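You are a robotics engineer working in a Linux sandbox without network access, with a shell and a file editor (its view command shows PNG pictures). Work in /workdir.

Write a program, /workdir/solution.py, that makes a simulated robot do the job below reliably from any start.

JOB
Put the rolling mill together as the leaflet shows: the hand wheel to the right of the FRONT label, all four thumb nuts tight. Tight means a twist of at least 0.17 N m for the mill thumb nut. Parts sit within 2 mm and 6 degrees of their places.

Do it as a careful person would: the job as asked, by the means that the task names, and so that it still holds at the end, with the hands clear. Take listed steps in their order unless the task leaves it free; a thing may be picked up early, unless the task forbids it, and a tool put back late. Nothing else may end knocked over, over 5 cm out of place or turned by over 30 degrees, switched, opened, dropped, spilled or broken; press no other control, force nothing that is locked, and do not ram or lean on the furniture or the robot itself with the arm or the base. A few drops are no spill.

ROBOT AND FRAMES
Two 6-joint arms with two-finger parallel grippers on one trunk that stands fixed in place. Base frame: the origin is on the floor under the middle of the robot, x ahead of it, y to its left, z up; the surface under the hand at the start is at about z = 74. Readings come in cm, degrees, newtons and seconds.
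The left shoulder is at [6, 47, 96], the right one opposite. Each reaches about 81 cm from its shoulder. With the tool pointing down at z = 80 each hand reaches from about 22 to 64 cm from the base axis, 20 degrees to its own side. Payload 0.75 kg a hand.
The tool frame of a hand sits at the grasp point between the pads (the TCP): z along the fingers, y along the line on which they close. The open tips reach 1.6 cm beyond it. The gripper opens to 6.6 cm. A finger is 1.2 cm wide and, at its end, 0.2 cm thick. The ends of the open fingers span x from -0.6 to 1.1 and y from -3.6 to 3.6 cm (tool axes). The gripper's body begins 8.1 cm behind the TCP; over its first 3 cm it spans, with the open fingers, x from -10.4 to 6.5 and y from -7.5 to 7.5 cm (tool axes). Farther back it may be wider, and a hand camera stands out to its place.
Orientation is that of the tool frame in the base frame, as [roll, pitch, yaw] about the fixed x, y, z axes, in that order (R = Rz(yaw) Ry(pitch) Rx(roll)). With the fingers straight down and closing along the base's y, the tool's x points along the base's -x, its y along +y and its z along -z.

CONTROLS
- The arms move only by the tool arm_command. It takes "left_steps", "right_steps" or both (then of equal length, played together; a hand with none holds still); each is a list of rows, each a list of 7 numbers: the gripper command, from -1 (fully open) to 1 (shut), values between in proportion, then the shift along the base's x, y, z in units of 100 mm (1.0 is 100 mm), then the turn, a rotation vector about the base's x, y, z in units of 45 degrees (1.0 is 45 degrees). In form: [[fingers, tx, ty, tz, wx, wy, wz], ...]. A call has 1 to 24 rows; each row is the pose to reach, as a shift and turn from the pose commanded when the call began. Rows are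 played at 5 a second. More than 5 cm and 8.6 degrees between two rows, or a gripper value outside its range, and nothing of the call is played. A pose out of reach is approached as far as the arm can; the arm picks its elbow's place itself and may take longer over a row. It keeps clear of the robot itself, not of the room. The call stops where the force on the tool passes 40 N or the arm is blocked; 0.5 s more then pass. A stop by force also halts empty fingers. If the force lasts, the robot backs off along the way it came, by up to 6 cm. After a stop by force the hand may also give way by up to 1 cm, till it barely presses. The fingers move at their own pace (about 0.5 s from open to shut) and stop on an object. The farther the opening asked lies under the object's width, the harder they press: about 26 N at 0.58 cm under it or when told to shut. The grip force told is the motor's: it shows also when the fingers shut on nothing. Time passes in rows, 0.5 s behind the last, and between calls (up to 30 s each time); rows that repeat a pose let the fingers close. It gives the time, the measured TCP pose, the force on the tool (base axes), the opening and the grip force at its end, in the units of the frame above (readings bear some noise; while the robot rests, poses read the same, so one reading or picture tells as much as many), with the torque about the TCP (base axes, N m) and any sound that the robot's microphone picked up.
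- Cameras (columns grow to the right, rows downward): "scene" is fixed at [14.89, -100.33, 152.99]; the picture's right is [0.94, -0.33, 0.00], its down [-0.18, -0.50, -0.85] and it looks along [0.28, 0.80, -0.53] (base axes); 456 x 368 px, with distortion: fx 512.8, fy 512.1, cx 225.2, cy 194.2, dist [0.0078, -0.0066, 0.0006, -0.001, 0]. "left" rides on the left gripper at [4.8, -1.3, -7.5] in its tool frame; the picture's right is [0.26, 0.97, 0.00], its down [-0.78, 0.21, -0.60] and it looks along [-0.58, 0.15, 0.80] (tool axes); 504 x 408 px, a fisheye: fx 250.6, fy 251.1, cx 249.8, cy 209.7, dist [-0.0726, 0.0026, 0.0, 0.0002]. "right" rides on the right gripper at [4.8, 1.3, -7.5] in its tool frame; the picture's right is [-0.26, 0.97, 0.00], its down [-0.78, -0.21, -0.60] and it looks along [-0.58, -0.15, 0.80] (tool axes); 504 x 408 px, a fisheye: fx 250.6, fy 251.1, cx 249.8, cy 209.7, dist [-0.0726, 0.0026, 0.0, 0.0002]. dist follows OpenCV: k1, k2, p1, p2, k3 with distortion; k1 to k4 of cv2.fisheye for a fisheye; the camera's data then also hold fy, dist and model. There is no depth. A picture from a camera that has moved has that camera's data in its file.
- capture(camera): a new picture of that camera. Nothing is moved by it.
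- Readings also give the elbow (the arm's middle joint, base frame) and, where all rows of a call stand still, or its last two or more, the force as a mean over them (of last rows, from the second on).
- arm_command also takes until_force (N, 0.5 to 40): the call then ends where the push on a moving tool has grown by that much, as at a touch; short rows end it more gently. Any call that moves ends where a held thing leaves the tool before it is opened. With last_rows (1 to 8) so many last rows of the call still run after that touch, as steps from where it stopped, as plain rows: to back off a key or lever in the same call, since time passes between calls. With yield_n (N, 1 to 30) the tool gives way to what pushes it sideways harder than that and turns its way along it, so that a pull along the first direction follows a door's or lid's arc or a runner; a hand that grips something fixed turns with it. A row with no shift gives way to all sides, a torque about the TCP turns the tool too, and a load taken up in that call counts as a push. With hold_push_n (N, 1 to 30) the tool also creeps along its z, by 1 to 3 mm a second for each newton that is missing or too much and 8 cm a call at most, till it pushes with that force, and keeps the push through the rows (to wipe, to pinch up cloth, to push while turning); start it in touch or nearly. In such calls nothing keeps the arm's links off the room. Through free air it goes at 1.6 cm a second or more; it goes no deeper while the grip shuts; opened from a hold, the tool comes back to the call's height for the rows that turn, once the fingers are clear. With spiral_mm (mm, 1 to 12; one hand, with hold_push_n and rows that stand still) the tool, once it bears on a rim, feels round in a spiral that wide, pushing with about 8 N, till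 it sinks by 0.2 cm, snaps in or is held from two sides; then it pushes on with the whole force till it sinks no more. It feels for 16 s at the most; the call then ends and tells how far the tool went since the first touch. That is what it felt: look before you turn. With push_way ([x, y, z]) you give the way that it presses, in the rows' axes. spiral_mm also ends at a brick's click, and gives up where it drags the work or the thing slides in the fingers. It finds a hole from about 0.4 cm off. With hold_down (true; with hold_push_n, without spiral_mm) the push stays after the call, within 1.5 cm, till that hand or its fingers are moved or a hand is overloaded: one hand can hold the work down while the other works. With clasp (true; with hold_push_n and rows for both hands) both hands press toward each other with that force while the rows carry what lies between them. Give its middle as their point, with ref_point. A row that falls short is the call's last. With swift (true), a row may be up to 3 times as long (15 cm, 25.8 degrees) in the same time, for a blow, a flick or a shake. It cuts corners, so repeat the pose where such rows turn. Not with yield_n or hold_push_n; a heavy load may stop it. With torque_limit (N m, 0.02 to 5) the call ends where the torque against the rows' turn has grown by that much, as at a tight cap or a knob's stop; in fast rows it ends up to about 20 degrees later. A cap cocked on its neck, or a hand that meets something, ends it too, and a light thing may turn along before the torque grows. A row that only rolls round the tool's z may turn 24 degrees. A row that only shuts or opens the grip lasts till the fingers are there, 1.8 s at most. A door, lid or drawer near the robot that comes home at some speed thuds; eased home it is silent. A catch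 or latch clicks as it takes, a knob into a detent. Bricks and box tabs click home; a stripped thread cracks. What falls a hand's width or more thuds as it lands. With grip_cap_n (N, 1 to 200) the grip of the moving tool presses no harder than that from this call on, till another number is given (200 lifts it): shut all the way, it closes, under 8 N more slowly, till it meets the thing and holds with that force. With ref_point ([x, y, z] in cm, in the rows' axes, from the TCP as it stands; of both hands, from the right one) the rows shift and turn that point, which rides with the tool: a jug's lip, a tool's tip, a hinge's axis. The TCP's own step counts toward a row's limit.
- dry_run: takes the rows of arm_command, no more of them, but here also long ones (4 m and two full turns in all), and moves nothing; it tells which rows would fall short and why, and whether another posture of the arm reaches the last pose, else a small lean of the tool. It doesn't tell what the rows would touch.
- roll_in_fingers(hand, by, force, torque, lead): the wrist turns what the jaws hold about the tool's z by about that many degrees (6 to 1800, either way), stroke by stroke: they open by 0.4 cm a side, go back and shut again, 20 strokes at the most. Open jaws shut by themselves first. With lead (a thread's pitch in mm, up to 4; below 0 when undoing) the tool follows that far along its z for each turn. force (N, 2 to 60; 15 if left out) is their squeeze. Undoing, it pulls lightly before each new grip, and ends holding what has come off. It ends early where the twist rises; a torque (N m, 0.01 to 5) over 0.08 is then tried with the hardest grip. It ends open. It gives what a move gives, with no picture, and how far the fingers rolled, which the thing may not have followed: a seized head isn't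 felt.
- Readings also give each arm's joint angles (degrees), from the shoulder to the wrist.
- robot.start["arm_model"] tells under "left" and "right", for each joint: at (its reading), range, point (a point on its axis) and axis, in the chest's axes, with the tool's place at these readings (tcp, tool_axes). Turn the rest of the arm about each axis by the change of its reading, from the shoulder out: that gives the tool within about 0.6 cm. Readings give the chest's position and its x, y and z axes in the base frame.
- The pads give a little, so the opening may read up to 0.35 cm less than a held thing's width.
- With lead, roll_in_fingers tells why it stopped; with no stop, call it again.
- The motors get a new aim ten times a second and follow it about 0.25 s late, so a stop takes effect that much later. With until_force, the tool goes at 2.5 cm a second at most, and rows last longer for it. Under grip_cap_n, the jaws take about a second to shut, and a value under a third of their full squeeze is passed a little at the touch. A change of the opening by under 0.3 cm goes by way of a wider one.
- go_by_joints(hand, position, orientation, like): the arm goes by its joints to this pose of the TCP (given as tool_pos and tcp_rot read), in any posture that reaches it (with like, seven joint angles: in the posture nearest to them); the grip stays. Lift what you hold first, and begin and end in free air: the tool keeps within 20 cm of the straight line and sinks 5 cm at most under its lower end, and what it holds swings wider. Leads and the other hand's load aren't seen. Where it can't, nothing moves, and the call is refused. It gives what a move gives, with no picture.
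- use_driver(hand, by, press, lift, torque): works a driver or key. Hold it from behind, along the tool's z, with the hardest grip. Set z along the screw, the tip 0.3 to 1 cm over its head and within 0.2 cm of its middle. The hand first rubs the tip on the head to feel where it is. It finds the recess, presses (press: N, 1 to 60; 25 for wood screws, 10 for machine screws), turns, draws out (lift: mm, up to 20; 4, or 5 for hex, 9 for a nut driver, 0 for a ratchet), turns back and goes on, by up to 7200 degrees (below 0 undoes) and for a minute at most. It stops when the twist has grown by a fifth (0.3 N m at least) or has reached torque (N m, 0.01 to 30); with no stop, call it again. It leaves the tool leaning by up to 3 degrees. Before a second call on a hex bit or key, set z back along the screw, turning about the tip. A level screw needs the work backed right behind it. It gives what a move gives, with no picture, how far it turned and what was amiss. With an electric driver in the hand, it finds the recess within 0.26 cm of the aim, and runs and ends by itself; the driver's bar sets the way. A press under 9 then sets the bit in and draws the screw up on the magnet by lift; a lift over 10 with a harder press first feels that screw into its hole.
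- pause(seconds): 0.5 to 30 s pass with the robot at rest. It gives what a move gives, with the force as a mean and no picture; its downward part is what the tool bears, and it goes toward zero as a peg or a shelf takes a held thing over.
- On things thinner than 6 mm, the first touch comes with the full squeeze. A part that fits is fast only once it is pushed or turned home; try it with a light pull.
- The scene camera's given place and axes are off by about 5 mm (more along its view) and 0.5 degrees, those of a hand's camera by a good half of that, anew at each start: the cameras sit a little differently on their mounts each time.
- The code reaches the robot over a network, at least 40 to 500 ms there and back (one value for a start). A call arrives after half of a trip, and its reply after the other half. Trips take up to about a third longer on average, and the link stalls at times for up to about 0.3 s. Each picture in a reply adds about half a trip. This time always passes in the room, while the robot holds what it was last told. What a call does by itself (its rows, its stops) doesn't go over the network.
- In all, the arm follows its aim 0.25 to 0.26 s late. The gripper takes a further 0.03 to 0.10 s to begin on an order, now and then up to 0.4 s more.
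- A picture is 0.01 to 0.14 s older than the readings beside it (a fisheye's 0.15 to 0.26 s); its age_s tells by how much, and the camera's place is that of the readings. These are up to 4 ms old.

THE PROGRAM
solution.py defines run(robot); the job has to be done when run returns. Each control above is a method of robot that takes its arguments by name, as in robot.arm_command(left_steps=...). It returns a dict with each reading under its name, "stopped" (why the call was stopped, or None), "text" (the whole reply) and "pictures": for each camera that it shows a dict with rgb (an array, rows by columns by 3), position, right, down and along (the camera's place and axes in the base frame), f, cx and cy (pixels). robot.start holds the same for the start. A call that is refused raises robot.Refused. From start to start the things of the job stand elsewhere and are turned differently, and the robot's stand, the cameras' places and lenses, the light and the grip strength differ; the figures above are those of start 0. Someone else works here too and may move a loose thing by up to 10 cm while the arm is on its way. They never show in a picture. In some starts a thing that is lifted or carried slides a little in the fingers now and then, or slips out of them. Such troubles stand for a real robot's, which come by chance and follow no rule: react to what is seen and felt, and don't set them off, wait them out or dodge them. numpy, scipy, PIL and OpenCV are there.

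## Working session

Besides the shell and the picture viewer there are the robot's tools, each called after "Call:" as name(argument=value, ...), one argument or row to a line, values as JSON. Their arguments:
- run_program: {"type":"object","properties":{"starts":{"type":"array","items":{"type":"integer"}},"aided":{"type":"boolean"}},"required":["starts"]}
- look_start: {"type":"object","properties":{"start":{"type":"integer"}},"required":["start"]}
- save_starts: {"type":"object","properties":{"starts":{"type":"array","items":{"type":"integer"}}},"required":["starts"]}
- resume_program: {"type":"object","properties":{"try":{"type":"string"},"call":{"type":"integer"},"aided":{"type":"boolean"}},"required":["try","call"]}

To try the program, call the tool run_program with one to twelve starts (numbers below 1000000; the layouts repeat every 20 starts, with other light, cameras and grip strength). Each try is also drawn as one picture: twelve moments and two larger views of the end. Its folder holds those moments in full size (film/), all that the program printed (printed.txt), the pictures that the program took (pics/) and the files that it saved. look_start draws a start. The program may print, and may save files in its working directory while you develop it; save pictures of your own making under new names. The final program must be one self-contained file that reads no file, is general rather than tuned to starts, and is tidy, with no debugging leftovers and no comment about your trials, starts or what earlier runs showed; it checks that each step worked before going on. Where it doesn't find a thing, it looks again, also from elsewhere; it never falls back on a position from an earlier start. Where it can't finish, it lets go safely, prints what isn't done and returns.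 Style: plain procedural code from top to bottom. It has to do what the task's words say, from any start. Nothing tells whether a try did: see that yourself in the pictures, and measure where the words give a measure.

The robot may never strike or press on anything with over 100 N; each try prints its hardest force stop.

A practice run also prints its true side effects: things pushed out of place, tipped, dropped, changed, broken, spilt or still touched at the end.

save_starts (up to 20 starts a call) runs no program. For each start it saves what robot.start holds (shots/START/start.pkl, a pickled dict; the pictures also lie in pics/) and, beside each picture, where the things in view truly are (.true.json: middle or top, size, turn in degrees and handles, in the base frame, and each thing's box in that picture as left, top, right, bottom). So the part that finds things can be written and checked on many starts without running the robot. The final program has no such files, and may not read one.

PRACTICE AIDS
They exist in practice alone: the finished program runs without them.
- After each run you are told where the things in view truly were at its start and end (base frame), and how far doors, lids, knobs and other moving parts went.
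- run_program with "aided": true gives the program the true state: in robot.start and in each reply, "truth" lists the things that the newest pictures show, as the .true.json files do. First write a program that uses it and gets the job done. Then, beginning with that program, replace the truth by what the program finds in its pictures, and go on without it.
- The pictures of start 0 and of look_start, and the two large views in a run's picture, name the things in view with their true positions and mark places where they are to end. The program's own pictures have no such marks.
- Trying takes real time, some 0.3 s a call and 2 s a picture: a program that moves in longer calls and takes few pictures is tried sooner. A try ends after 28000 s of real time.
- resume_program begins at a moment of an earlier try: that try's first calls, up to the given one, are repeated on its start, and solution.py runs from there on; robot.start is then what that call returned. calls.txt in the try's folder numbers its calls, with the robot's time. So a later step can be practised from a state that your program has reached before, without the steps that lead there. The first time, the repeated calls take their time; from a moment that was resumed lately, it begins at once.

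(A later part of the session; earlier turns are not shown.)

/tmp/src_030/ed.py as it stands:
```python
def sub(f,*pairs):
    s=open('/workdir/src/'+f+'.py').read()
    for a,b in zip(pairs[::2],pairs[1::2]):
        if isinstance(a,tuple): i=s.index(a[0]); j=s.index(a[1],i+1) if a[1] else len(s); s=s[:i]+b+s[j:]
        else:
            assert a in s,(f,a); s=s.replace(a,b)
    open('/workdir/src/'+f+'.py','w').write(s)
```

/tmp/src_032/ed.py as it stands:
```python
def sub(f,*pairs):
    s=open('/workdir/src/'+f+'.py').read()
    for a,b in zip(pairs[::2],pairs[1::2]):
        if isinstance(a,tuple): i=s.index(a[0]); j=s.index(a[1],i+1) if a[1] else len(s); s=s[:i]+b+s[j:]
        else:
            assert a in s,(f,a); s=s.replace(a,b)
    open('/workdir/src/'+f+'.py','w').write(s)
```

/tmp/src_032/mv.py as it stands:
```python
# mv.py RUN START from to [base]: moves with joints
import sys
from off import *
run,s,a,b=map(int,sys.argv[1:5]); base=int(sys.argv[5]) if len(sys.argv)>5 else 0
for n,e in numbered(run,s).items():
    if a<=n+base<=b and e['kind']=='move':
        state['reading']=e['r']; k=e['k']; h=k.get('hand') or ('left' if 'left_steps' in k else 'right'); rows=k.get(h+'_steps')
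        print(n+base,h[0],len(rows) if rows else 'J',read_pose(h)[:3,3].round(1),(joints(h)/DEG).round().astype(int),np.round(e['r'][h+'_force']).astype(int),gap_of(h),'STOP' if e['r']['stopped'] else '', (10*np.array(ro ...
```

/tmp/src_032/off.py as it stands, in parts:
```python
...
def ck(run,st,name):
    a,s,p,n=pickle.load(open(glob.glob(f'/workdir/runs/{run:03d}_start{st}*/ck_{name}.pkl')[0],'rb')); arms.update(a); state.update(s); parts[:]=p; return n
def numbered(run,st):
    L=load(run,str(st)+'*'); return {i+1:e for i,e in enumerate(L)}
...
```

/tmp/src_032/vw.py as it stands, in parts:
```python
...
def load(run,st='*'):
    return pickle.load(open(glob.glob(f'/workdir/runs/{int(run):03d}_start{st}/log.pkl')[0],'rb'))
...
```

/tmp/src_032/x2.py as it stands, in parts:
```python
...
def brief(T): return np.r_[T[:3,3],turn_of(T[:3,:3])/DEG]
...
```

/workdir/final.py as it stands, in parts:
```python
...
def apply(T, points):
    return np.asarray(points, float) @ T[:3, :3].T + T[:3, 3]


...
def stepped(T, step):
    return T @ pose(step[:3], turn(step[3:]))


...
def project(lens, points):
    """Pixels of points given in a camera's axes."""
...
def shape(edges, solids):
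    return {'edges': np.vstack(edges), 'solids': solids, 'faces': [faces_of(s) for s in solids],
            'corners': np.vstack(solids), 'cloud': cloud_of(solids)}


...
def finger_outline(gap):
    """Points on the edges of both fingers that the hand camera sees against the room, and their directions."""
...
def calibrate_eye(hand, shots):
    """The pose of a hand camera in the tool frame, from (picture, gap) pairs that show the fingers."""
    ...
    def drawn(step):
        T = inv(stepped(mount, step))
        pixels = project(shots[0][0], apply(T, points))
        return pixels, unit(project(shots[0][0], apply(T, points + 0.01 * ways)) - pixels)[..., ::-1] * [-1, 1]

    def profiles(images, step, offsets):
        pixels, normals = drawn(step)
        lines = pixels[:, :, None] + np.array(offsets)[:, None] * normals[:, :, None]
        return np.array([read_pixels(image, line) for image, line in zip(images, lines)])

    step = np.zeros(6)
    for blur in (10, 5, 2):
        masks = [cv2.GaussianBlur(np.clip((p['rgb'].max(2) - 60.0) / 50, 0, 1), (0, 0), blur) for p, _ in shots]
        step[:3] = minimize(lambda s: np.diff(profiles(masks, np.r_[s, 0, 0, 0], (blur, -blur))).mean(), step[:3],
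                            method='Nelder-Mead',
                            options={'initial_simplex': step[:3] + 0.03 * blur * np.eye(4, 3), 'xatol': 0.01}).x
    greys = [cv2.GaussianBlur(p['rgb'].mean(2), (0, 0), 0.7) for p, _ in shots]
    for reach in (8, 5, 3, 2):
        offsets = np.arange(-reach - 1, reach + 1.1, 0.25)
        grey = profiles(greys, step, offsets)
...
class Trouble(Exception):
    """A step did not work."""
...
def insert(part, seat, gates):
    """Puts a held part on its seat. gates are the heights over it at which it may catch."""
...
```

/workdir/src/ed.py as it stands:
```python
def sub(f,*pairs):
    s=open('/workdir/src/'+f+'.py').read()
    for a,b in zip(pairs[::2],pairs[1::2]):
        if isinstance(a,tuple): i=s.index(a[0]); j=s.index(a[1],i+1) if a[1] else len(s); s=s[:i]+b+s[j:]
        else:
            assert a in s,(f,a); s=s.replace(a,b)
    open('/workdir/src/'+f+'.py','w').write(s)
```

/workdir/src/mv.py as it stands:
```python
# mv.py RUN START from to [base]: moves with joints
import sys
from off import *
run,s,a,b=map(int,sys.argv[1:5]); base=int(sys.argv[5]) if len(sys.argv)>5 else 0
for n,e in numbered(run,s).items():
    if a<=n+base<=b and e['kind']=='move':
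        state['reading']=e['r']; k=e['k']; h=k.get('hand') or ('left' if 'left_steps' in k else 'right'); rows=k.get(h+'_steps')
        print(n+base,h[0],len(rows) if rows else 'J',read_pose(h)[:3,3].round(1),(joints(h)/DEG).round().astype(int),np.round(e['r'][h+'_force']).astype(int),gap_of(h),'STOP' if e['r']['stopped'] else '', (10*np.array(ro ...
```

Call:
run_program(
  starts=[163,166,169,175,176,177,179,158],
  aided=true,
)

```text
start 163: the program ran to its end; ended at 1679 s after 982 calls; force stops 0; side effects: none; picture: runs/034_start163/film.png
truly, at the start (base frame, cm): bronze bearing block middle [43.0, 37.7, 74.8], turned 54.0 degrees; bronze bearing block middle [44.9, 18.8, 75.6], turned 0.0 degrees; hand wheel roller middle [55.4, 23.1, 77.9], turned -90.0 degrees; double bearing block middle [34.6, 24.4, 76.0], turned 75.0 degrees; double bearing block middle [50.5, 41.6, 75.5], turned -24.0 degrees; plain roller middle [62.7, 24.0, 77.9], turned -90.0 degrees; blue bearing cap middle [35.4, -1.7, 76.0], turned -163.0 degrees; blue bearing cap middle [68.5, 20.4, 75.6], turned -28.0 degrees; mill yoke middle [62.9, -13.3, 77.1], turned 6.0 degrees; adjusting gear middle [33.7, -13.9, 75.5], turned -3.0 degrees; adjusting gear middle [50.2, -32.5, 75.0], turned -44.0 degrees; gap handle middle [46.8, -22.3, 77.2], turned 95.0 degrees; mill thumb nut middle [38.1, 14.1, 75.5], turned -27.0 degrees; mill thumb nut middle [39.4, 5.1, 75.5], turned -38.0 degrees; mill thumb nut middle [40.0, -2.6, 75.5], turned -90.0 degrees; mill thumb nut middle [40.0, -8.4, 75.5], turned -90.0 degrees
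truly, at the end (base frame, cm): hand wheel roller middle [53.0, 2.1, 79.7], turned -94.0 degrees; double bearing block middle [52.8, -1.2, 81.3], turned 86.0 degrees; plain roller middle [53.1, 2.9, 82.8], turned -94.0 degrees; blue bearing cap middle [52.8, -1.2, 84.1], turned -94.0 degrees; mill yoke middle [53.2, 3.1, 86.7], turned 86.0 degrees; adjusting gear middle [52.8, -1.1, 87.4], turned -128.0 degrees; adjusting gear middle [53.4, 7.3, 87.4], turned -83.0 degrees; gap handle middle [53.1, 3.1, 88.8], turned -94.0 degrees; mill thumb nut middle [57.6, 6.9, 86.9], turned -104.0 degrees; mill thumb nut middle [49.0, 7.5, 86.9], turned -42.0 degrees; mill thumb nut middle [57.1, -1.5, 86.9], turned 174.0 degrees; mill thumb nut middle [48.5, -0.9, 86.9], turned 59.0 degrees
The mill is assembled.

start 166: the program ran to its end; ended at 2620 s after 1385 calls; force stops 0; side effects: mill frame was pushed out of place; picture: runs/034_start166/film.png
truly, at the start (base frame, cm): bronze bearing block middle [41.2, 23.3, 75.6], turned 58.0 degrees; bronze bearing block middle [46.2, 32.4, 75.6], turned 125.0 degrees; hand wheel roller middle [55.4, 23.1, 77.9], turned -90.0 degrees; double bearing block middle [33.8, 22.1, 76.0], turned -111.0 degrees; double bearing block middle [59.9, 34.8, 75.9], turned 63.0 degrees; plain roller middle [62.7, 24.0, 77.9], turned -90.0 degrees; blue bearing cap middle [45.9, 17.5, 76.0], turned 174.0 degrees; blue bearing cap middle [70.6, 25.3, 75.2], turned -137.0 degrees; mill yoke middle [62.3, -21.1, 77.1], turned -165.0 degrees; adjusting gear middle [32.7, -17.2, 75.4], turned -43.0 degrees; adjusting gear middle [34.6, -3.9, 75.7], turned 89.0 degrees; gap handle middle [50.3, -22.4, 77.2], turned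 -45.0 degrees; mill thumb nut middle [40.0, 9.0, 75.5], turned -90.0 degrees; mill thumb nut middle [40.0, 3.2, 75.5], turned -90.0 degrees; mill thumb nut middle [40.0, -2.6, 75.5], turned -90.0 degrees; mill thumb nut middle [40.5, -11.0, 75.5], turned -33.0 degrees
truly, at the end (base frame, cm): bronze bearing block middle [40.2, 13.8, 79.0], turned 92.0 degrees; hand wheel roller middle [40.4, 8.5, 79.7], turned -88.0 degrees; double bearing block middle [40.6, 5.3, 81.3], turned -87.0 degrees; double bearing block middle [40.2, 13.8, 81.3], turned 93.0 degrees; plain roller middle [40.3, 9.5, 82.8], turned -87.0 degrees; blue bearing cap middle [40.5, 5.3, 84.1], turned -88.0 degrees; blue bearing cap middle [40.1, 13.7, 84.1], turned 93.0 degrees; mill yoke middle [40.3, 9.6, 86.7], turned -87.0 degrees; adjusting gear middle [32.6, -17.2, 75.4], turned -42.0 degrees; adjusting gear middle [34.1, -3.5, 75.6], turned 101.0 degrees; gap handle middle [48.2, -22.3, 77.2], turned -36.0 degrees; mill thumb nut middle [44.4, 13.9, 87.5], turned -81.0 degrees; mill thumb nut middle [36.2, 5.2, 87.5], turned 31.0 degrees; mill thumb nut middle [44.8, 5.6, 87.5], turned -31.0 degrees; mill thumb nut middle [49.3, -16.3, 75.9], turned 53.0 degrees; mill frame middle [40.3, 9.6, 81.1], turned -87.0 degrees
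Trying again, because row 1 steps farther than a row can; nothing moved.
Trying again, because the nut was missed.
Trying again, because the nut slipped from the fingers.
Trying again, because the double slipped from the fingers.
Trying again, because a yoke was not found.
Trying again, because the yoke is not where it was.
Trying again, because the nut is not where it was.
Trying again, because a nut was not found.
Trying again, because a nut was not found.
Trying again, because the nut was missed.
Trying again, because the nut is not where it was.
Trying again, because the nut is not where it was.
Trying again, because the nut is not where it was.
Trying again, because the nut is not where it was.
Trying again, because the nut is not where it was.
Trying again, because the nut is not where it was.
Trying again, because the nut is not where it was.
Trying again, because the nut is not where it was.
Trying again, because the nut is not where it was.
Trying again, because a nut was not found.
Trying again, because the nut is not where it was.
Trying again, because the nut is not where it was.
Trying again, because the nut is not where it was.
Not done: mounting a nut, tightening a nut, tightening a nut, tightening a nut, tightening a nut, mounting a gear, mounting a gear, mounting a handle, putting the mill back.

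start 169: the program ran to its end; ended at 1956 s after 1114 calls; force stops 0; side effects: mill frame was pushed out of place; picture: runs/034_start169/film.png
truly, at the start (base frame, cm): bronze bearing block middle [64.1, 11.7, 75.6], turned -34.0 degrees; bronze bearing block middle [55.8, 34.3, 75.2], turned -74.0 degrees; hand wheel roller middle [55.4, 23.1, 77.9], turned -90.0 degrees; double bearing block middle [68.8, 20.4, 75.9], turned 96.0 degrees; double bearing block middle [41.2, 10.4, 76.3], turned 174.0 degrees; plain roller middle [62.7, 24.0, 77.9], turned -90.0 degrees; blue bearing cap middle [57.4, 41.4, 75.2], turned 176.0 degrees; blue bearing cap middle [37.9, 40.7, 75.2], turned 134.0 degrees; mill yoke middle [59.5, -17.0, 77.1], turned -90.0 degrees; adjusting gear middle [54.2, -32.0, 75.0], turned -108.0 degrees; adjusting gear middle [48.1, -18.5, 75.8], turned 10.0 degrees; gap handle middle [35.2, -21.6, 77.2], turned 56.0 degrees; mill thumb nut middle [41.3, 15.5, 75.5], turned 165.0 degrees; mill thumb nut middle [40.0, 3.2, 75.5], turned -90.0 degrees; mill thumb nut middle [40.0, -2.6, 75.5], turned -90.0 degrees; mill thumb nut middle [41.7, -8.6, 75.5], turned 159.0 degrees
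truly, at the end (base frame, cm): bronze bearing block middle [40.1, 12.4, 79.0], turned -86.0 degrees; hand wheel roller middle [40.6, 7.3, 79.7], turned -85.0 degrees; double bearing block middle [40.2, 12.4, 81.3], turned -86.0 degrees; double bearing block middle [40.8, 4.0, 81.3], turned -86.0 degrees; plain roller middle [40.5, 8.2, 82.8], turned -86.0 degrees; blue bearing cap middle [40.2, 12.4, 84.1], turned 94.0 degrees; blue bearing cap middle [40.8, 4.1, 84.1], turned 94.0 degrees; mill yoke middle [40.4, 8.2, 86.7], turned -86.0 degrees; adjusting gear middle [54.2, -32.0, 75.0], turned -108.0 degrees; adjusting gear middle [48.2, -18.6, 75.8], turned 10.0 degrees; gap handle middle [35.3, -21.8, 77.2], turned 56.0 degrees; mill thumb nut middle [44.4, 12.8, 87.5], turned -163.0 degrees; mill thumb nut middle [41.0, 23.7, 75.5], turned -63.0 degrees; mill thumb nut middle [45.0, 4.4, 87.5], turned -89.0 degrees; mill thumb nut middle [36.5, 3.7, 87.5], turned -1.0 degrees; mill frame middle [40.4, 8.2, 81.1], turned -86.0 degrees
Trying again, because the nut slipped from the fingers.
Trying again, because a nut was not found.
Trying again, because a nut was not found.
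Trying again, because the nut does not go in.
Trying again, because the nut does not go in.
Trying again, because the nut does not go in.
Trying again, because the nut does not go in.
Trying again, because the nut does not go in.
Trying again, because the nut does not go in.
Not done: mounting a nut, mounting a nut, tightening a nut, tightening a nut, tightening a nut, tightening a nut, mounting a gear, mounting a gear, mounting a handle, putting the mill back.

start 175: the program ran to its end; ended at 1742 s after 1033 calls; force stops 0; side effects: none; picture: runs/034_start175/film.png
truly, at the start (base frame, cm): bronze bearing block middle [41.4, 34.5, 75.3], turned -22.0 degrees; bronze bearing block middle [71.4, 25.2, 74.8], turned 160.0 degrees; hand wheel roller middle [55.4, 23.1, 77.9], turned -90.0 degrees; double bearing block middle [32.0, 28.2, 75.5], turned 27.0 degrees; double bearing block middle [47.5, 17.3, 76.3], turned 24.0 degrees; plain roller middle [62.7, 24.0, 77.9], turned -90.0 degrees; blue bearing cap middle [44.3, 10.2, 76.0], turned 157.0 degrees; blue bearing cap middle [68.6, 14.4, 75.6], turned -81.0 degrees; mill yoke middle [60.0, -24.3, 76.7], turned 70.0 degrees; adjusting gear middle [48.7, -9.4, 75.8], turned -23.0 degrees; adjusting gear middle [47.7, -23.1, 75.8], turned -144.0 degrees; gap handle middle [40.0, -19.0, 77.2], turned -90.0 degrees; mill thumb nut middle [40.0, 9.0, 75.5], turned -90.0 degrees; mill thumb nut middle [40.0, 3.2, 75.5], turned -90.0 degrees; mill thumb nut middle [40.0, -2.6, 75.5], turned -90.0 degrees; mill thumb nut middle [40.0, -8.4, 75.5], turned -90.0 degrees
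truly, at the end (base frame, cm): mill yoke middle [53.1, 2.9, 86.7], turned 84.0 degrees; adjusting gear middle [52.6, -1.2, 87.4], turned -61.0 degrees; adjusting gear middle [53.4, 7.1, 87.4], turned -18.0 degrees; gap handle middle [53.0, 3.0, 88.8], turned 85.0 degrees; mill thumb nut middle [57.7, 6.7, 86.9], turned -143.0 degrees; mill thumb nut middle [56.9, -1.7, 86.9], turned -150.0 degrees; mill thumb nut middle [48.3, -0.9, 86.9], turned 27.0 degrees
Trying again, because the cap is not where it was.
The mill is assembled.

start 176: the program ran to its end; ended at 1683 s after 1065 calls; force stops 0; side effects: none; picture: runs/034_start176/film.png
truly, at the start (base frame, cm): bronze bearing block middle [65.1, 14.5, 75.6], turned -32.0 degrees; bronze bearing block middle [35.1, 6.2, 75.6], turned 57.0 degrees; hand wheel roller middle [55.4, 23.1, 77.9], turned -90.0 degrees; double bearing block middle [31.9, 12.9, 75.5], turned -81.0 degrees; double bearing block middle [34.3, 24.0, 76.0], turned 49.0 degrees; plain roller middle [62.7, 24.0, 77.9], turned -90.0 degrees; blue bearing cap middle [52.0, 34.5, 75.5], turned 88.0 degrees; blue bearing cap middle [45.7, 19.3, 76.0], turned 139.0 degrees; mill yoke middle [65.5, -17.3, 76.6], turned -75.0 degrees; adjusting gear middle [33.9, -11.0, 75.6], turned -166.0 degrees; adjusting gear middle [45.0, -19.7, 75.8], turned -50.0 degrees; gap handle middle [53.2, -30.0, 76.4], turned 129.0 degrees; mill thumb nut middle [41.9, 9.0, 75.5], turned 154.0 degrees; mill thumb nut middle [40.0, 3.2, 75.5], turned -90.0 degrees; mill thumb nut middle [41.6, -2.0, 75.5], turned -38.0 degrees; mill thumb nut middle [40.0, -8.4, 75.5], turned -90.0 degrees
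truly, at the end (base frame, cm): hand wheel roller middle [52.7, 2.0, 79.7], turned -95.0 degrees; double bearing block middle [52.4, -1.2, 81.3], turned 85.0 degrees; plain roller middle [52.8, 3.1, 82.8], turned -95.0 degrees; blue bearing cap middle [52.4, -1.2, 84.1], turned 85.0 degrees; mill yoke middle [52.8, 3.0, 86.7], turned -95.0 degrees; adjusting gear middle [52.5, -1.1, 87.4], turned -106.0 degrees; adjusting gear middle [53.1, 7.2, 87.4], turned -107.0 degrees; gap handle middle [52.8, 3.1, 88.8], turned 85.0 degrees; mill thumb nut middle [57.4, 6.8, 86.9], turned -109.0 degrees; mill thumb nut middle [48.9, 7.5, 86.9], turned -108.0 degrees; mill thumb nut middle [56.7, -1.5, 86.9], turned -116.0 degrees; mill thumb nut middle [48.2, -0.8, 86.9], turned 56.0 degrees
Trying again, because the yoke is not where it was.
The mill is assembled.

start 177: the program ran to its end; ended at 2039 s after 1106 calls; force stops 0; side effects: none; picture: runs/034_start177/film.png
truly, at the start (base frame, cm): bronze bearing block middle [27.1, 24.0, 74.8], turned -78.0 degrees; bronze bearing block middle [56.8, 13.9, 75.6], turned 7.0 degrees; hand wheel roller middle [50.4, 23.1, 77.9], turned -90.0 degrees; double bearing block middle [28.9, 12.0, 76.1], turned 30.0 degrees; double bearing block middle [50.3, -8.4, 76.3], turned 101.0 degrees; plain roller middle [57.7, 24.0, 77.9], turned -90.0 degrees; blue bearing cap middle [52.9, 34.5, 75.6], turned -66.0 degrees; blue bearing cap middle [61.0, -5.8, 76.0], turned -42.0 degrees; mill yoke middle [54.5, -17.0, 77.1], turned -90.0 degrees; adjusting gear middle [43.1, -32.3, 75.0], turned -117.0 degrees; adjusting gear middle [27.9, -4.5, 75.4], turned -43.0 degrees; gap handle middle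 [30.8, -25.5, 77.2], turned -117.0 degrees; mill thumb nut middle [34.7, 14.4, 75.5], turned -10.0 degrees; mill thumb nut middle [33.9, 4.8, 75.5], turned 139.0 degrees; mill thumb nut middle [35.0, -2.6, 75.5], turned -90.0 degrees; mill thumb nut middle [34.1, -12.5, 75.5], turned 8.0 degrees
truly, at the end (base frame, cm): hand wheel roller middle [47.0, 1.9, 79.7], turned -99.0 degrees; double bearing block middle [46.5, -1.3, 81.3], turned 81.0 degrees; plain roller middle [47.1, 2.9, 82.8], turned -99.0 degrees; blue bearing cap middle [47.7, 7.0, 84.1], turned -99.0 degrees; blue bearing cap middle [46.5, -1.3, 84.1], turned -98.0 degrees; mill yoke middle [47.2, 2.9, 86.7], turned -98.0 degrees; adjusting gear middle [47.8, 7.1, 87.4], turned -178.0 degrees; adjusting gear middle [46.6, -1.2, 87.4], turned -21.0 degrees; gap handle middle [47.2, 2.9, 88.8], turned 82.0 degrees; mill thumb nut middle [52.0, 6.4, 86.9], turned -84.0 degrees; mill thumb nut middle [50.8, -1.9, 86.9], turned 136.0 degrees; mill thumb nut middle [43.5, 7.6, 86.9], turned -155.0 degrees; mill thumb nut middle [42.3, -0.7, 86.9], turned -114.0 degrees; purple cloth middle [67.7, -42.4, 74.0], its own corners [[54.9, -29.3, 74.1], [54.4, -54.2, 74.1], [79.7, -54.9, 74.1], [80.1, -30.0, 74.2]], 100% lying open
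Trying again, because the double slipped from the fingers.
Trying again, because the mill did not slide far enough.
The mill is assembled.

start 179: the program ran to its end; ended at 1515 s after 851 calls; force stops 0; side effects: none; picture: runs/034_start179/film.png
truly, at the start (base frame, cm): bronze bearing block middle [58.4, 25.3, 75.6], turned 24.0 degrees; bronze bearing block middle [29.4, 52.8, 74.8], turned 13.0 degrees; hand wheel roller middle [50.4, 38.1, 77.9], turned -90.0 degrees; double bearing block middle [42.3, 41.9, 76.3], turned 130.0 degrees; double bearing block middle [65.7, 29.8, 75.5], turned 163.0 degrees; plain roller middle [57.7, 39.0, 77.9], turned -90.0 degrees; blue bearing cap middle [64.7, 36.8, 75.2], turned -41.0 degrees; blue bearing cap middle [36.7, 39.9, 76.0], turned -44.0 degrees; mill yoke middle [58.0, -5.0, 77.1], turned 37.0 degrees; adjusting gear middle [30.7, -13.2, 75.6], turned 50.0 degrees; adjusting gear middle [41.8, -3.1, 75.8], turned 76.0 degrees; gap handle middle [41.8, -15.6, 76.4], turned -175.0 degrees; mill thumb nut middle [35.0, 24.0, 75.5], turned -90.0 degrees; mill thumb nut middle [36.2, 19.9, 75.5], turned 67.0 degrees; mill thumb nut middle [34.2, 11.8, 75.5], turned -70.0 degrees; mill thumb nut middle [36.2, 3.0, 75.5], turned 131.0 degrees
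truly, at the end (base frame, cm): hand wheel roller middle [49.0, 17.1, 79.7], turned -90.0 degrees; double bearing block middle [49.0, 13.8, 81.3], turned 90.0 degrees; plain roller middle [49.0, 17.9, 82.8], turned -90.0 degrees; blue bearing cap middle [49.0, 13.8, 84.1], turned 90.0 degrees; mill yoke middle [49.0, 17.9, 86.7], turned 90.0 degrees; adjusting gear middle [49.0, 22.2, 87.4], turned 79.0 degrees; adjusting gear middle [49.1, 13.8, 87.4], turned 78.0 degrees; gap handle middle [49.1, 17.9, 88.8], turned -90.0 degrees; mill thumb nut middle [53.3, 22.2, 86.9], turned -161.0 degrees; mill thumb nut middle [53.3, 13.8, 86.9], turned 108.0 degrees; mill thumb nut middle [44.7, 13.8, 86.9], turned -119.0 degrees; mill thumb nut middle [44.7, 22.2, 86.9], turned 148.0 degrees; mill frame middle [49.0, 18.0, 81.1], turned -90.0 degrees; brown work board middle [46.0, 18.0, 75.9], turned -90.0 degrees
Trying again, because the yoke was missed.
The mill is assembled.

start 158: the program ran to its end; ended at 1725 s after 991 calls; force stops 0; side effects: none; picture: runs/034_start158/film.png
truly, at the start (base frame, cm): bronze bearing block middle [31.4, 39.9, 74.8], turned 124.0 degrees; bronze bearing block middle [28.0, -2.4, 74.8], turned 28.0 degrees; hand wheel roller middle [50.4, 23.1, 77.9], turned -90.0 degrees; double bearing block middle [37.1, 29.2, 76.3], turned 134.0 degrees; double bearing block middle [45.5, 36.1, 75.2], turned 64.0 degrees; plain roller middle [57.7, 24.0, 77.9], turned -90.0 degrees; blue bearing cap middle [28.4, 20.9, 75.7], turned -62.0 degrees; blue bearing cap middle [38.7, 12.1, 76.0], turned 132.0 degrees; mill yoke middle [59.5, -11.6, 76.1], turned -90.0 degrees; adjusting gear middle [40.8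, -32.1, 75.0], turned 40.0 degrees; adjusting gear middle [51.4, -26.9, 75.8], turned -103.0 degrees; gap handle middle [27.9, -20.4, 76.4], turned 108.0 degrees; mill thumb nut middle [33.8, 13.1, 75.5], turned -176.0 degrees; mill thumb nut middle [35.0, 3.2, 75.5], turned -90.0 degrees; mill thumb nut middle [34.2, -4.2, 75.5], turned -129.0 degrees; mill thumb nut middle [35.0, -8.4, 75.5], turned -90.0 degrees
truly, at the end (base frame, cm): bronze bearing block middle [47.7, 7.8, 79.0], turned 87.0 degrees; hand wheel roller middle [47.4, 2.6, 79.7], turned -93.0 degrees; double bearing block middle [47.2, -0.6, 81.3], turned 87.0 degrees; double bearing block middle [47.7, 7.7, 81.3], turned -93.0 degrees; plain roller middle [47.5, 3.6, 82.8], turned -93.0 degrees; blue bearing cap middle [47.7, 7.8, 84.1], turned -93.0 degrees; blue bearing cap middle [47.2, -0.6, 84.1], turned -93.0 degrees; mill yoke middle [47.5, 3.5, 86.7], turned -93.0 degrees; adjusting gear middle [47.7, 7.8, 87.4], turned 10.0 degrees; adjusting gear middle [47.3, -0.6, 87.4], turned -150.0 degrees; gap handle middle [47.5, 3.6, 88.8], turned 87.0 degrees; mill thumb nut middle [43.4, 8.0, 86.9], turned 79.0 degrees; mill thumb nut middle [52.0, 7.5, 86.9], turned -118.0 degrees; mill thumb nut middle [51.5, -0.9, 86.9], turned -69.0 degrees; mill thumb nut middle [42.9, -0.4, 86.9], turned 174.0 degrees; purple cloth middle [67.7, -42.4, 74.0], its own corners [[54.9, -29.3, 74.1], [54.4, -54.2, 74.1], [79.7, -54.9, 74.1], [80.1, -30.0, 74.2]], 100% lying open
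The mill is assembled.
```

```bash
cd /workdir; rm -rf runs/00[3-9]*/pics runs/01[0-3]*/pics runs/02*/pics runs/03*/pics; grep -E "TROUBLE|find|below|plan nut|gap" runs/034_start166/out.txt | tr -s ' ' | sed 's/\[ /[/g; s/ \]/]/g; s/\([ [-]\)0\.\([0-9]\)/\1.\2/g; s/^\[\([0-9]*\) [0-9]*s\]/\1/' | awk '$1>60 && $1<800' | cut -c1-130 | head -80
```

```text
62 find yoke True .12 [63.79 -21.17 76.62 -.05 4.49 103.11]
66 find handle True .24 [50.96 -22.11 77.28 .83 -.75 135.5]
71 find handle True .02 [71.31 -33.43 76.87 .52 -4.2 1.38]
77 TROUBLE row 1 steps farther than a row can; nothing moved
133 find wheel False .5 [55.68 24.7 77.72 -.79 8.63 .31]
133 find yoke False .3 [60.13 -20.73 77.2 -.09 -1.09 93.64]
133 find handle False .29 [51.57 -22.2 76.78 -.38 .86 135.52]
133 find handle False .1 [55.75 17.61 77.93 1.25 -6.21 -179.72]
133 find gear False .16 [33.61 -17.3 75.34 .72 -6.73 3.71]
133 find gear False .18 [35.34 -3.76 74.98 -1.91 -12.69 1.22]
133 find gear False .03 [61.56 -44.56 75.54 1.89 -10.85 12.28]
133 find gear False .07 [19.4 -14.32 75.08 -3.12 -1.33 14.21]
133 find gear False .09 [22.96 8.95 75.11 .8 -4. .49]
133 find gear False .08 [20.12 14.3 75.89 -1.05 7.31 13.32]
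133 find cap False .63 [46.24 18.06 75.99 -1.05 -1.94 85.53]
133 find cap False .56 [70.89 26.23 75.13 -3.25 -3.93 134.01]
133 find bronze False .41 [41.61 23.79 75.35 -.43 -.62 148.61]
133 find bronze False .5 [46.36 32.93 75.52 1.03 1.23 35.73]
133 find nut False .16 [58.88 35.52 75.29 7.38 10.08 5.39]
133 find nut False .18 [35.04 22.89 75. -.16 -7.57 .27]
133 find nut False .39 [40.6 -2.05 75.54 5.97 -4.94 -1.45]
133 find nut False .52 [40.55 3.49 75.32 -6.31 -1.19 9.94]
133 find nut False .65 [40.43 9.34 75.39 -3.48 -4.32 -2.22]
133 find nut False .51 [41.26 -10.64 76.05 .67 -1.87 2.28]
133 find double False .57 [60.04 35.59 75.97 6.05 27.01 151.87]
133 find double False .47 [33.96 22.5 75.95 -26.89 5.49 157.6]
133 find roller False .51 [62.9 24.74 77.81 -.82 15.81 .86]
139 find yoke True .16 [61.37 -21.98 76.16 -3.33 2.5 90.3]
143 find handle True .3 [49.27 -21.84 77.16 -.64 .83 147.98]
147 find gear True .22 [33.94 -16.61 75.38 -1.46 -9.57 2.58]
151 find gear True .28 [35.63 -3.31 75.51 -1.02 -16.41 -.3]
155 find gear True .05 [62.66 -44.6 75.37 .44 -1.4 8.45]
183 plan nut [40.6 -2.05 75.59 5.97 -4.94 -1.45] cost 7.1 right [42.02 -5.1 75.5 0. 0. -60.] lean 8 0 2.35 23
190 gap .0 2.35
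191 TROUBLE the nut was missed
206 below nut .06 [40.19 -2.69 74.55 -1.38 -1.82 -1.69]
206 find yoke False .27 [59.56 -22.66 75.9 1.19 4.16 86.34]
206 find gear False .09 [26.21 .96 75.51 .88 -4.72 5.96]
206 find gear False .24 [32.8 -16.8 74.94 -1.08 -8.5 25.04]
206 find gear False .05 [30.1 28.05 75.38 1.57 2.18 18.16]
206 find gear False .09 [19.26 -13.12 75.49 -7.15 12.08 2.21]
206 find gear False .16 [52.85 -28.31 75.4 -3.01 -3.08 5.79]
206 find nut False .75 [49.67 -15.54 75.03 -3.38 2.56 -.04]
206 plan nut [40.55 3.49 75.58 -6.31 -1.19 9.94] cost 6.2 left [41.69 23.4 75.5 0. 0. 180.] lean 6 0 2.35 30
222 plan nut [40.43 9.34 75.57 -3.48 -4.32 -2.22] cost 6.0 left [40.03 36.88 74.7 0. 0. 30.] lean 6 0 2.35 20
232 TROUBLE the nut slipped from the fingers
239 below nut .05 [39.86 35.4 75.53 -1.7 2.99 29.65]
239 find gear False .18 [29.92 35.45 77.49 74.1 79.47 59.44]
239 find gear False .04 [30.18 53.7 75.69 -1.36 -2.03 -1.03]
239 find gear False .28 [70.8 17.27 75.64 -.08 11.57 5.27]
239 find gear False .26 [28.88 22.11 77.28 30.95 -114.32 -114.64]
239 find gear False .22 [62.22 16.19 77.08 105.42 52.73 -102.69]
239 find nut False .38 [41.38 31.04 75.71 .96 5.52 6.39]
239 plan nut [41.62 23.41 75.5 0. 0. 180.] cost 5.8 left [38.53 36.86 74.7 0. 0. 120.] lean 0 0 2.35 30
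425 TROUBLE the double slipped from the fingers
432 below double .59 [59.5 35.99 75.89 6.36 26.13 147.25]
432 find gear False .12 [70.46 27.11 77.23 -36.03 88.29 38.01]
432 find gear False .2 [46.84 25.5 74.86 3.77 .85 11.98]
432 find gear False .13 [70.95 25.68 75.36 6.22 8.92 12.95]
594 find yoke False .21 [57.88 -22.11 77.15 .42 2.23 88.61]
594 find gear False .18 [33.35 -18.06 75.03 .84 -6.93 4.11]
594 find gear False .09 [18.75 10.63 75.61 -2.83 3.81 11.95]
594 find gear False .02 [80.83 -45.58 75.09 -.6 3.66 10.42]
594 find gear False .1 [19.53 23.72 75.82 -.39 .71 6.96]
594 find gear False .1 [20.25 -24.32 75.43 1.89 4.51 -5.17]
598 find yoke True .24 [56.81 -22.51 77.17 1.04 .81 88.62]
602 find gear True .19 [33.81 -16.61 75.38 -1.62 -9.32 3.16]
608 find gear True .1 [20.24 13.07 77.14 27.69 86.75 -27.8]
608 TROUBLE a yoke was not found
648 find yoke False .16 [58.22 -21.64 76.19 3.41 -4.35 89.33]
648 find gear False .2 [33.63 -17.79 74.82 -.4 -6.73 3.27]
648 find gear False .04 [75.61 -45.71 75.59 -3.73 -.39 1.91]
648 find gear False .1 [18.81 10.65 75.61 -4.89 4.34 12.42]
648 find gear False .03 [66.82 -39.57 75.75 -.06 -1.97 12.48]
648 find gear False .07 [23.32 6.96 75.24 1.2 -8.07 7.91]
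652 find yoke True .3 [56.85 -22.48 77.07 2.3 .85 89.11]
656 find gear True .3 [33.78 -16.54 75.33 -1.68 -9.81 3.25]
658 TROUBLE the yoke is not where it was
664 below yoke .15 [57.56 -22.1 76.97 1.08 1.94 89.44]
664 find yoke False .09 [57.45 -22.02 76.52 2.03 .68 89.29]
```

```bash
cd /workdir/src; export OMP_NUM_THREADS=1 OPENBLAS_NUM_THREADS=1; grep -E "frame|label|!!" ../runs/034_start166/out.txt | head; cat > t34.py <<'EOF'
from off import *
for run,st in [(34,166),(34,169),(34,163)]:
    ck(run,st,0)
    for h in SIDE: print(st,h,brief(arms[h]['eye']),arms[h]['error'][:6]/DEG,arms[h]['error'][6:],arms[h]['tint'])
ck(34,166,0); L=numbered(34,166); ims=[]
P=[(n,e) for n,e in L.items() if e['kind']=='pic' and e['h']=='right' and n>77][:3]
for n,e in P:
    im=cv2.resize(e['pic']['rgb'],None,fx=1.2,fy=1.2); pts,_=finger_outline(e['r']['right_finger_gap'])
    for p in project(e['pic'],apply(inv(arms['right']['eye']),pts)): cv2.circle(im,tuple((p*1.2).round().astype(int)),1,(0,255,255),-1)
    ims.append(im)
cv2.imwrite('/workdir/v/a.png',np.hstack(ims)[...,::-1])
EOF
python3 t34.py; python3 mv.py 34 166 68 79
```

```text
[53 57s] spot frame 0.62
[53 59s] frame 15 1.38 [54.41  3.64 74.8   0.    0.    0.39]
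[56 64s] label 20 20 2.287433155080214
[74 153s]    !! arm_command  ["left hand out of reach, approached as far as the arm can: row 19 (row 19: the arm would meet the robot's body; short by 1.8 cm and 6.0 degrees)"]
[77 156s]    !! arm_command  ["left hand out of reach, approached as far as the arm can: row 2 (row 2: the arm would meet the robot's body; short by 0.1 cm and 5.0 degrees)"]
[130 222s] spot frame 0.67
[130 224s] frame 16 1.51 [54.52  3.55 74.8   0.    0.    0.66]
[133 230s] label 20 20 2.2479564032697548
[232 402s]    !! arm_command stopped in row 14 (left hand): the held thing left the tool; the commanded pose is now the measured one []
[604 1022s]    !! arm_command  ["left hand out of reach, approached as far as the arm can: row 19 (row 19: the arm would meet the robot's body; short by 1.4 cm and 4.0 degrees)"]
166 left [  5.    -1.42  -7.93 -31.37 -23.62  72.47] [-0.58  0.39 -0.21 -0.44  0.87  0.28] [0.13 0.04 0.1 ] [0.11 0.2 ]
166 right [  4.19   1.72  -5.58 -23.79 -35.16 103.64] [-0.26  1.12 -2.12 -0.46  1.14 -7.3 ] [-0.13 -0.04  1.69] [0.11 0.22]
169 left [  5.06  -1.93  -8.26 -31.48 -23.91  72.38] [-0.05  0.57 -0.13 -2.96  1.9   2.92] [-0.15  0.01  0.16] [0.21 0.33]
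169 right [  5.06   1.75  -8.33 -25.32 -33.47 100.74] [-0.51 -0.05  0.11  3.88 -1.04  2.93] [ 0.15 -0.01  0.18] [0.2  0.32]
163 left [  5.    -1.14  -7.57 -30.98 -23.97  72.23] [-0.01  0.3   0.02  0.25 -0.31 -0.62] [0.01 0.01 0.32] [0.16 0.27]
163 right [  4.96   1.31  -7.66 -25.7  -33.46 100.67] [-0.02  0.11  0.24 -0.79 -0.01 -1.42] [-0.01 -0.01  0.2 ] [0.15 0.26]
69 r 24 [ 69.7 -35.8  83.3] [ 10  57  44   2  59 -64] [-18  -2   0] 6.59  
70 r 3 [ 69.6 -35.8  83.4] [  9  58  41   2  62 -80] [-18  -3   1] 6.59  
72 r 24 [ 32.7 -43.2  98.1] [  7 -15 121   2  73  -3] [6 1 1] 6.59  
73 r 3 [ 30.7 -43.5  97.7] [  7 -18 125   2  73   0] [7 2 0] 6.59  
74 l 21 [20.5 15.1 83.7] [ 65  13 120   0  46 -75] [-3  7  2] 6.59  
76 l J [20.6 15.  83.7] [ 65  13 120   0  46 -75] [ 0 -3  0] 6.59  
77 l 24 [20.5 15.  83.7] [ 65  13 120   0  46 -72] [-2  3  0] 6.59  
78 l 12 [20.8 14.6 92.1] [ 65   4 113   0  61 -71] [ 0  0 -6] 6.59  
79 l J [20.8 14.6 92.2] [ 65   4 113   0  61 -71] [0 0 0] 6.59  
```

View /workdir/v/a.png

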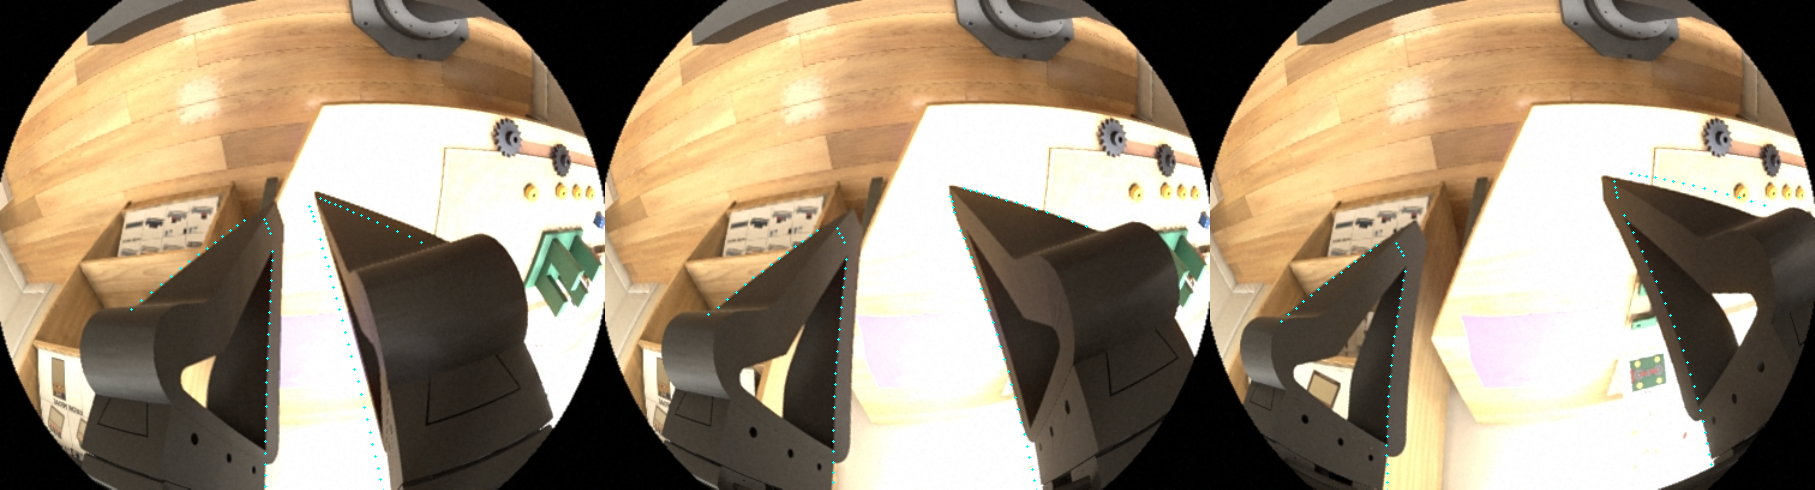

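```bash
cd /workdir/src; export OMP_NUM_THREADS=1 OPENBLAS_NUM_THREADS=1
cat > t35.py <<'EOF'
import pickle,glob,os
D=pickle.load(open('/workdir/fingers.pkl','rb')) if os.path.exists('/workdir/fingers.pkl') else {}
for f in sorted(glob.glob('/workdir/runs/0*/log.pkl')):
    name=f.split('/')[-2]; run=int(name[:3]); st=int(name.split('start')[1].split('_')[0])
    if (st,'left') in D or not (run in (14,16,25) or run>=30) or name.count('_')>1: continue
    L=pickle.load(open(f,'rb'))
    for h in ('left','right'):
        D[st,h]=[(e['pic'],e['r'][h+'_finger_gap']) for e in L if e['kind']=='pic' and e['h']==h][:3]
    del L
pickle.dump(D,open('/workdir/fingers.pkl','wb')); print(len(D))
EOF
python3 t35.py
cat > /tmp/e1.py <<'EOF'
import sys; sys.path.insert(0,'/workdir/src')
from ed import sub
sub('p4_eye',("    step = np.zeros(6)\n",None),'''    def rough(darkness):
        """Lays the outline round what is about as dark as given."""
        shift = np.zeros(3)
        for blur in (10, 5, 2):
            masks = [cv2.GaussianBlur(np.clip(1.2 * (p['rgb'].max(2) / darkness - 1), 0, 1), (0, 0), blur) for p, _ in shots]
            shift = minimize(lambda s: np.diff(profiles(masks, np.r_[s, 0, 0, 0], (blur, -blur))).mean(), shift,
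                             method='Nelder-Mead', options={'initial_simplex': shift + 0.03 * blur * np.eye(4, 3), 'xatol': 0.01}).x
        return np.r_[shift, 0, 0, 0]

    def fine(step):
        """Draws the outline onto the nearest edges. Returns the share of it that then lies on one, and the step."""
        for reach in (8, 5, 3, 2):
            offsets = np.arange(-reach - 1, reach + 1.1, 0.25)
            grey = profiles(greys, step, offsets)
            rise = grey[..., 4:] - grey[..., :-4]
            near = abs(np.arange(rise.shape[2]) - rise.argmax(2)[..., None]) < 6
            weight = np.maximum(rise - 0.6 * rise.max(2, keepdims=True), 0) * near + 1e-9
            pixels, normals = drawn(step)
            found = pixels + (weight @ offsets[2:-2] / weight.sum(2))[..., None] * normals
            sharp = rise.max(2) > 20
            result = least_squares(lambda s: np.r_[np.sum((drawn(s)[0] - found) * normals, 2)[sharp], s[3:] / (0.7 * DEG)],
                                   step, loss='cauchy', f_scale=0.6)
            step = result.x
        return np.sum(abs(result.fun[:-3]) < 0.7) / sharp.size, step

    greys = [cv2.GaussianBlur(p['rgb'].mean(2), (0, 0), 0.7) for p, _ in shots]
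    tries = [fine(rough(darkness)) for darkness in (35, 55, 80, 110)]
    state['eyes'] = tries  # dev
    share, step = max(tries, key=lambda t: t[0])
    if share < 0.45:
        raise Trouble('the fingers were not seen well enough')
    return stepped(mount, step)
''')
EOF
python3 /tmp/e1.py
cat > t36.py <<'EOF'
from off import *
D=pickle.load(open('/workdir/fingers.pkl','rb'))
for (st,h),shots in D.items():
    if h[0]!=sys.argv[1]: continue
    try: calibrate_eye(h,shots)
    except Trouble: pass
    T=state['eyes']; b=max(T,key=lambda t:t[0]); 
    if min(t[0] for t in T)<.8 or abs(b[1][:3]).max()>.8: print(st,h[0],np.array([t[0] for t in T]),b[1][:3],b[1][3:]/DEG,np.percentile(shots[1][0]['rgb'][250:,100:400].max(2),[20,90]))
EOF
python3 t36.py l & python3 t36.py r; wait
```

```text
86
70 l [0.98 0.98 0.98 0.98] [ 0.01  0.   -0.9 ] [ 0.23 -0.03 -0.21] [ 20. 202.]
154 l [0.99 0.99 0.99 0.99] [-0.13  0.26 -0.91] [ 0.13  0.32 -0.19] [ 15. 202.]
169 l [0.87 0.87 0.87 0.87] [-0.58  0.13 -0.88] [-0.19  0.22  0.06] [ 27. 201.]
104 r [0.25 0.9  0.9  0.9 ] [0.03 0.14 0.12] [-0.05 -0.15 -0.3 ] [ 53. 255.]
109 r [0.22 0.85 0.85 0.84] [-0.13  0.2  -0.24] [0.03 0.49 0.2 ] [ 50. 236.]
117 r [0.43 0.85 0.85 0.85] [ 0.28 -0.24 -0.48] [-0.07  0.02 -0.22] [ 56. 255.]
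122 r [0.72 0.72 0.72 0.73] [ 0.21  0.03 -0.27] [-0.08  0.23 -0.14] [ 45. 214.]
19 r [0.72 0.72 0.72 0.72] [-0.1   0.06  0.17] [0.04 0.1  0.17] [ 37. 200.]
20 r [0.77 0.77 0.77 0.78] [ 0.01 -0.05 -0.19] [0.05 0.15 0.29] [ 32. 191.]
44 r [0.81 0.81 0.8  0.81] [ 0.14  0.04 -0.18] [ 0.34 -0.04 -0.22] [ 42. 246.]
67 r [0.78 0.78 0.78 0.78] [-0.03  0.02 -0.69] [-0.13 -0.01 -0.07] [ 38. 239.]
61 r [0.84 0.84 0.84 0.84] [ 0.23  0.18 -0.93] [ 0.18  0.1  -0.26] [ 36. 229.]
142 r [0.71 0.71 0.71 0.71] [0.07 0.38 0.09] [ 0.01  0.19 -0.19] [ 48. 255.]
147 r [0.25 0.89 0.89 0.89] [-0.22  0.05  0.29] [0.01 0.01 0.25] [ 61. 255.]
166 r [0.44 0.35 0.88 0.88] [-0.11 -0.21 -0.12] [ 0.22  0.41 -0.  ] [ 65. 255.]
169 r [0.8 0.8 0.8 0.8] [ 0.39  0.21 -0.91] [ 0.13 -0.24 -0.18] [ 33. 170.]
175 r [0.76 0.76 0.76 0.75] [ 0.14 -0.04  0.06] [-0.28  0.18  0.17] [ 35. 224.]
179 r [0.73 0.73 0.73 0.73] [0.17 0.29 0.01] [-0.16  0.28 -0.06] [ 43. 220.]
```

```bash
cd /workdir; cat > lf <<'EOF'
#!/bin/bash
# lf RUN START from to PATTERN
/workdir/lg $1 $2 $3 $4 | grep -E "$5" | cut -c1-150
EOF
chmod +x lf; ./lf 34 169 480 760 "TROUBLE|find|below|plan|gap|!!|SEATED|pick|RETRY|home" | head -70
```

```text
495 home [-.01 -.03 .04]
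499 SEATED nut .69 64 [0. -.01 -.03] [.69 .65 .69 .67] ([44.7, 4.7, 87.5], -90.0, 0)
499 plan nut [46.94 22.43 75.5 0. 0. 0.] cost .0 left seat lean 0 0 2.35 2
501 pick .59 [46.91 22.45 75.59 -1.45 -1.1 -.48] [-.03 .02 .09 -1.45 -1.1 -.48]
520 home [.01 .01 -.06]
524 SEATED nut .66 62 [0. -.01 -.01] [.66 .58 .65 .62] ([44.3, 13.1, 87.5], -164.0, 0)
524 plan nut [41.87 -7.83 75.62 4.95 -8.3 .22] cost .8 right seat lean 2 10 2.35 2
527 pick .62 [41.74 -7.79 75.35 3.86 -7.53 -.52] [-.17 .02 -.25 -1.14 .74 -.69]
545 !! arm_command stopped in row 10 (right hand): the held thing left the tool; the commanded pose is now the measured one []
545 TROUBLE the nut slipped from the fingers
562 below nut .09 [34.85 1.19 74.82 -10.96 -6.46 -131.94]
562 find nut False .0 [41.6 20.4 75.3 -0. -0. 0.]
562 find nut False .0 [60. 21.6 75.3 -0. -0. 0.]
599 find nut False .01 [53.11 2.27 75.38 .12 -.34 .08]
599 find nut False .04 [52.93 19.86 74.89 .54 .12 -.25]
599 find nut False .03 [58.06 17.44 75.14 1.49 .64 .22]
599 find nut False .04 [35.39 52.73 75.55 .78 1.58 .13]
599 find nut False .14 [35.5 .01 75.84 69.72 -68.5 -68.86]
604 find nut True .02 [53.29 2.41 75.3 -1.57 2.49 .27]
609 find nut True .04 [52.9 20.14 75.24 -2.61 2.36 -.5]
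609 TROUBLE a nut was not found
622 below nut .07 [35.44 1.29 75.51 -10.85 -5.16 -131.91]
622 find nut False .0 [47.6 10. 75.3 0. 0. 0.]
622 find nut False .27 [63.18 33.09 76.08 -8.64 10.83 .33]
622 find nut False .21 [33.1 39.29 75.91 71.85 -65.51 -65.43]
622 find nut False .15 [61.66 21.34 75.9 -95.24 49.82 92.87]
622 find nut False .14 [57.52 -11.83 75.68 -80.1 69.95 69.76]
660 find nut False .01 [53.47 2.69 75.18 .08 1.45 -.02]
660 find nut False .03 [52.75 19.65 75.36 2.18 -.01 -.03]
660 find nut False .02 [56.81 16.74 75.56 -1.37 -.37 .02]
660 find nut False .04 [35.48 53.5 75.48 1.29 -1.23 -0.]
660 find nut False .11 [35.47 .24 75.31 69.81 -69.01 -68.57]
665 find nut True .01 [52.77 2.46 75.04 -.09 1.21 -.05]
670 find nut True .03 [53.01 20.04 75.04 -3.71 -.07 -1.07]
670 TROUBLE a nut was not found
684 below nut .08 [34.81 1.11 75.03 -13.14 -7.17 -131.81]
684 find nut False .23 [30.92 11.32 75.18 -2.4 2.88 .71]
684 find nut False .0 [41.6 21.2 75.3 -0. 0. -0.]
684 find nut False .0 [61.2 22.8 75.3 -0. 0. -0.]
684 find nut False .12 [57.33 -11.78 75.76 5.73 132.67 115.94]
723 find nut False .01 [53.07 4.48 75.46 .55 -.47 .04]
723 find nut False .04 [53.03 20.07 75.43 -4.17 2.15 -.02]
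723 find nut False .02 [57.93 17.41 75.18 -1.88 -.69 .02]
723 find nut False .04 [35.46 52.79 75.48 1.7 .11 .11]
723 find nut False .47 [41.01 23.81 75.31 -2.29 -.17 -.04]
723 plan nut [40.95 23.78 75.5 0. 0. 30.] cost .3 left seat lean 0 0 2.35 2
726 pick .61 [40.88 23.76 75.66 .74 -.22 30.23] [-.07 .01 .16 .65 -.4 .23]
746 RETRY
757 RETRY
```

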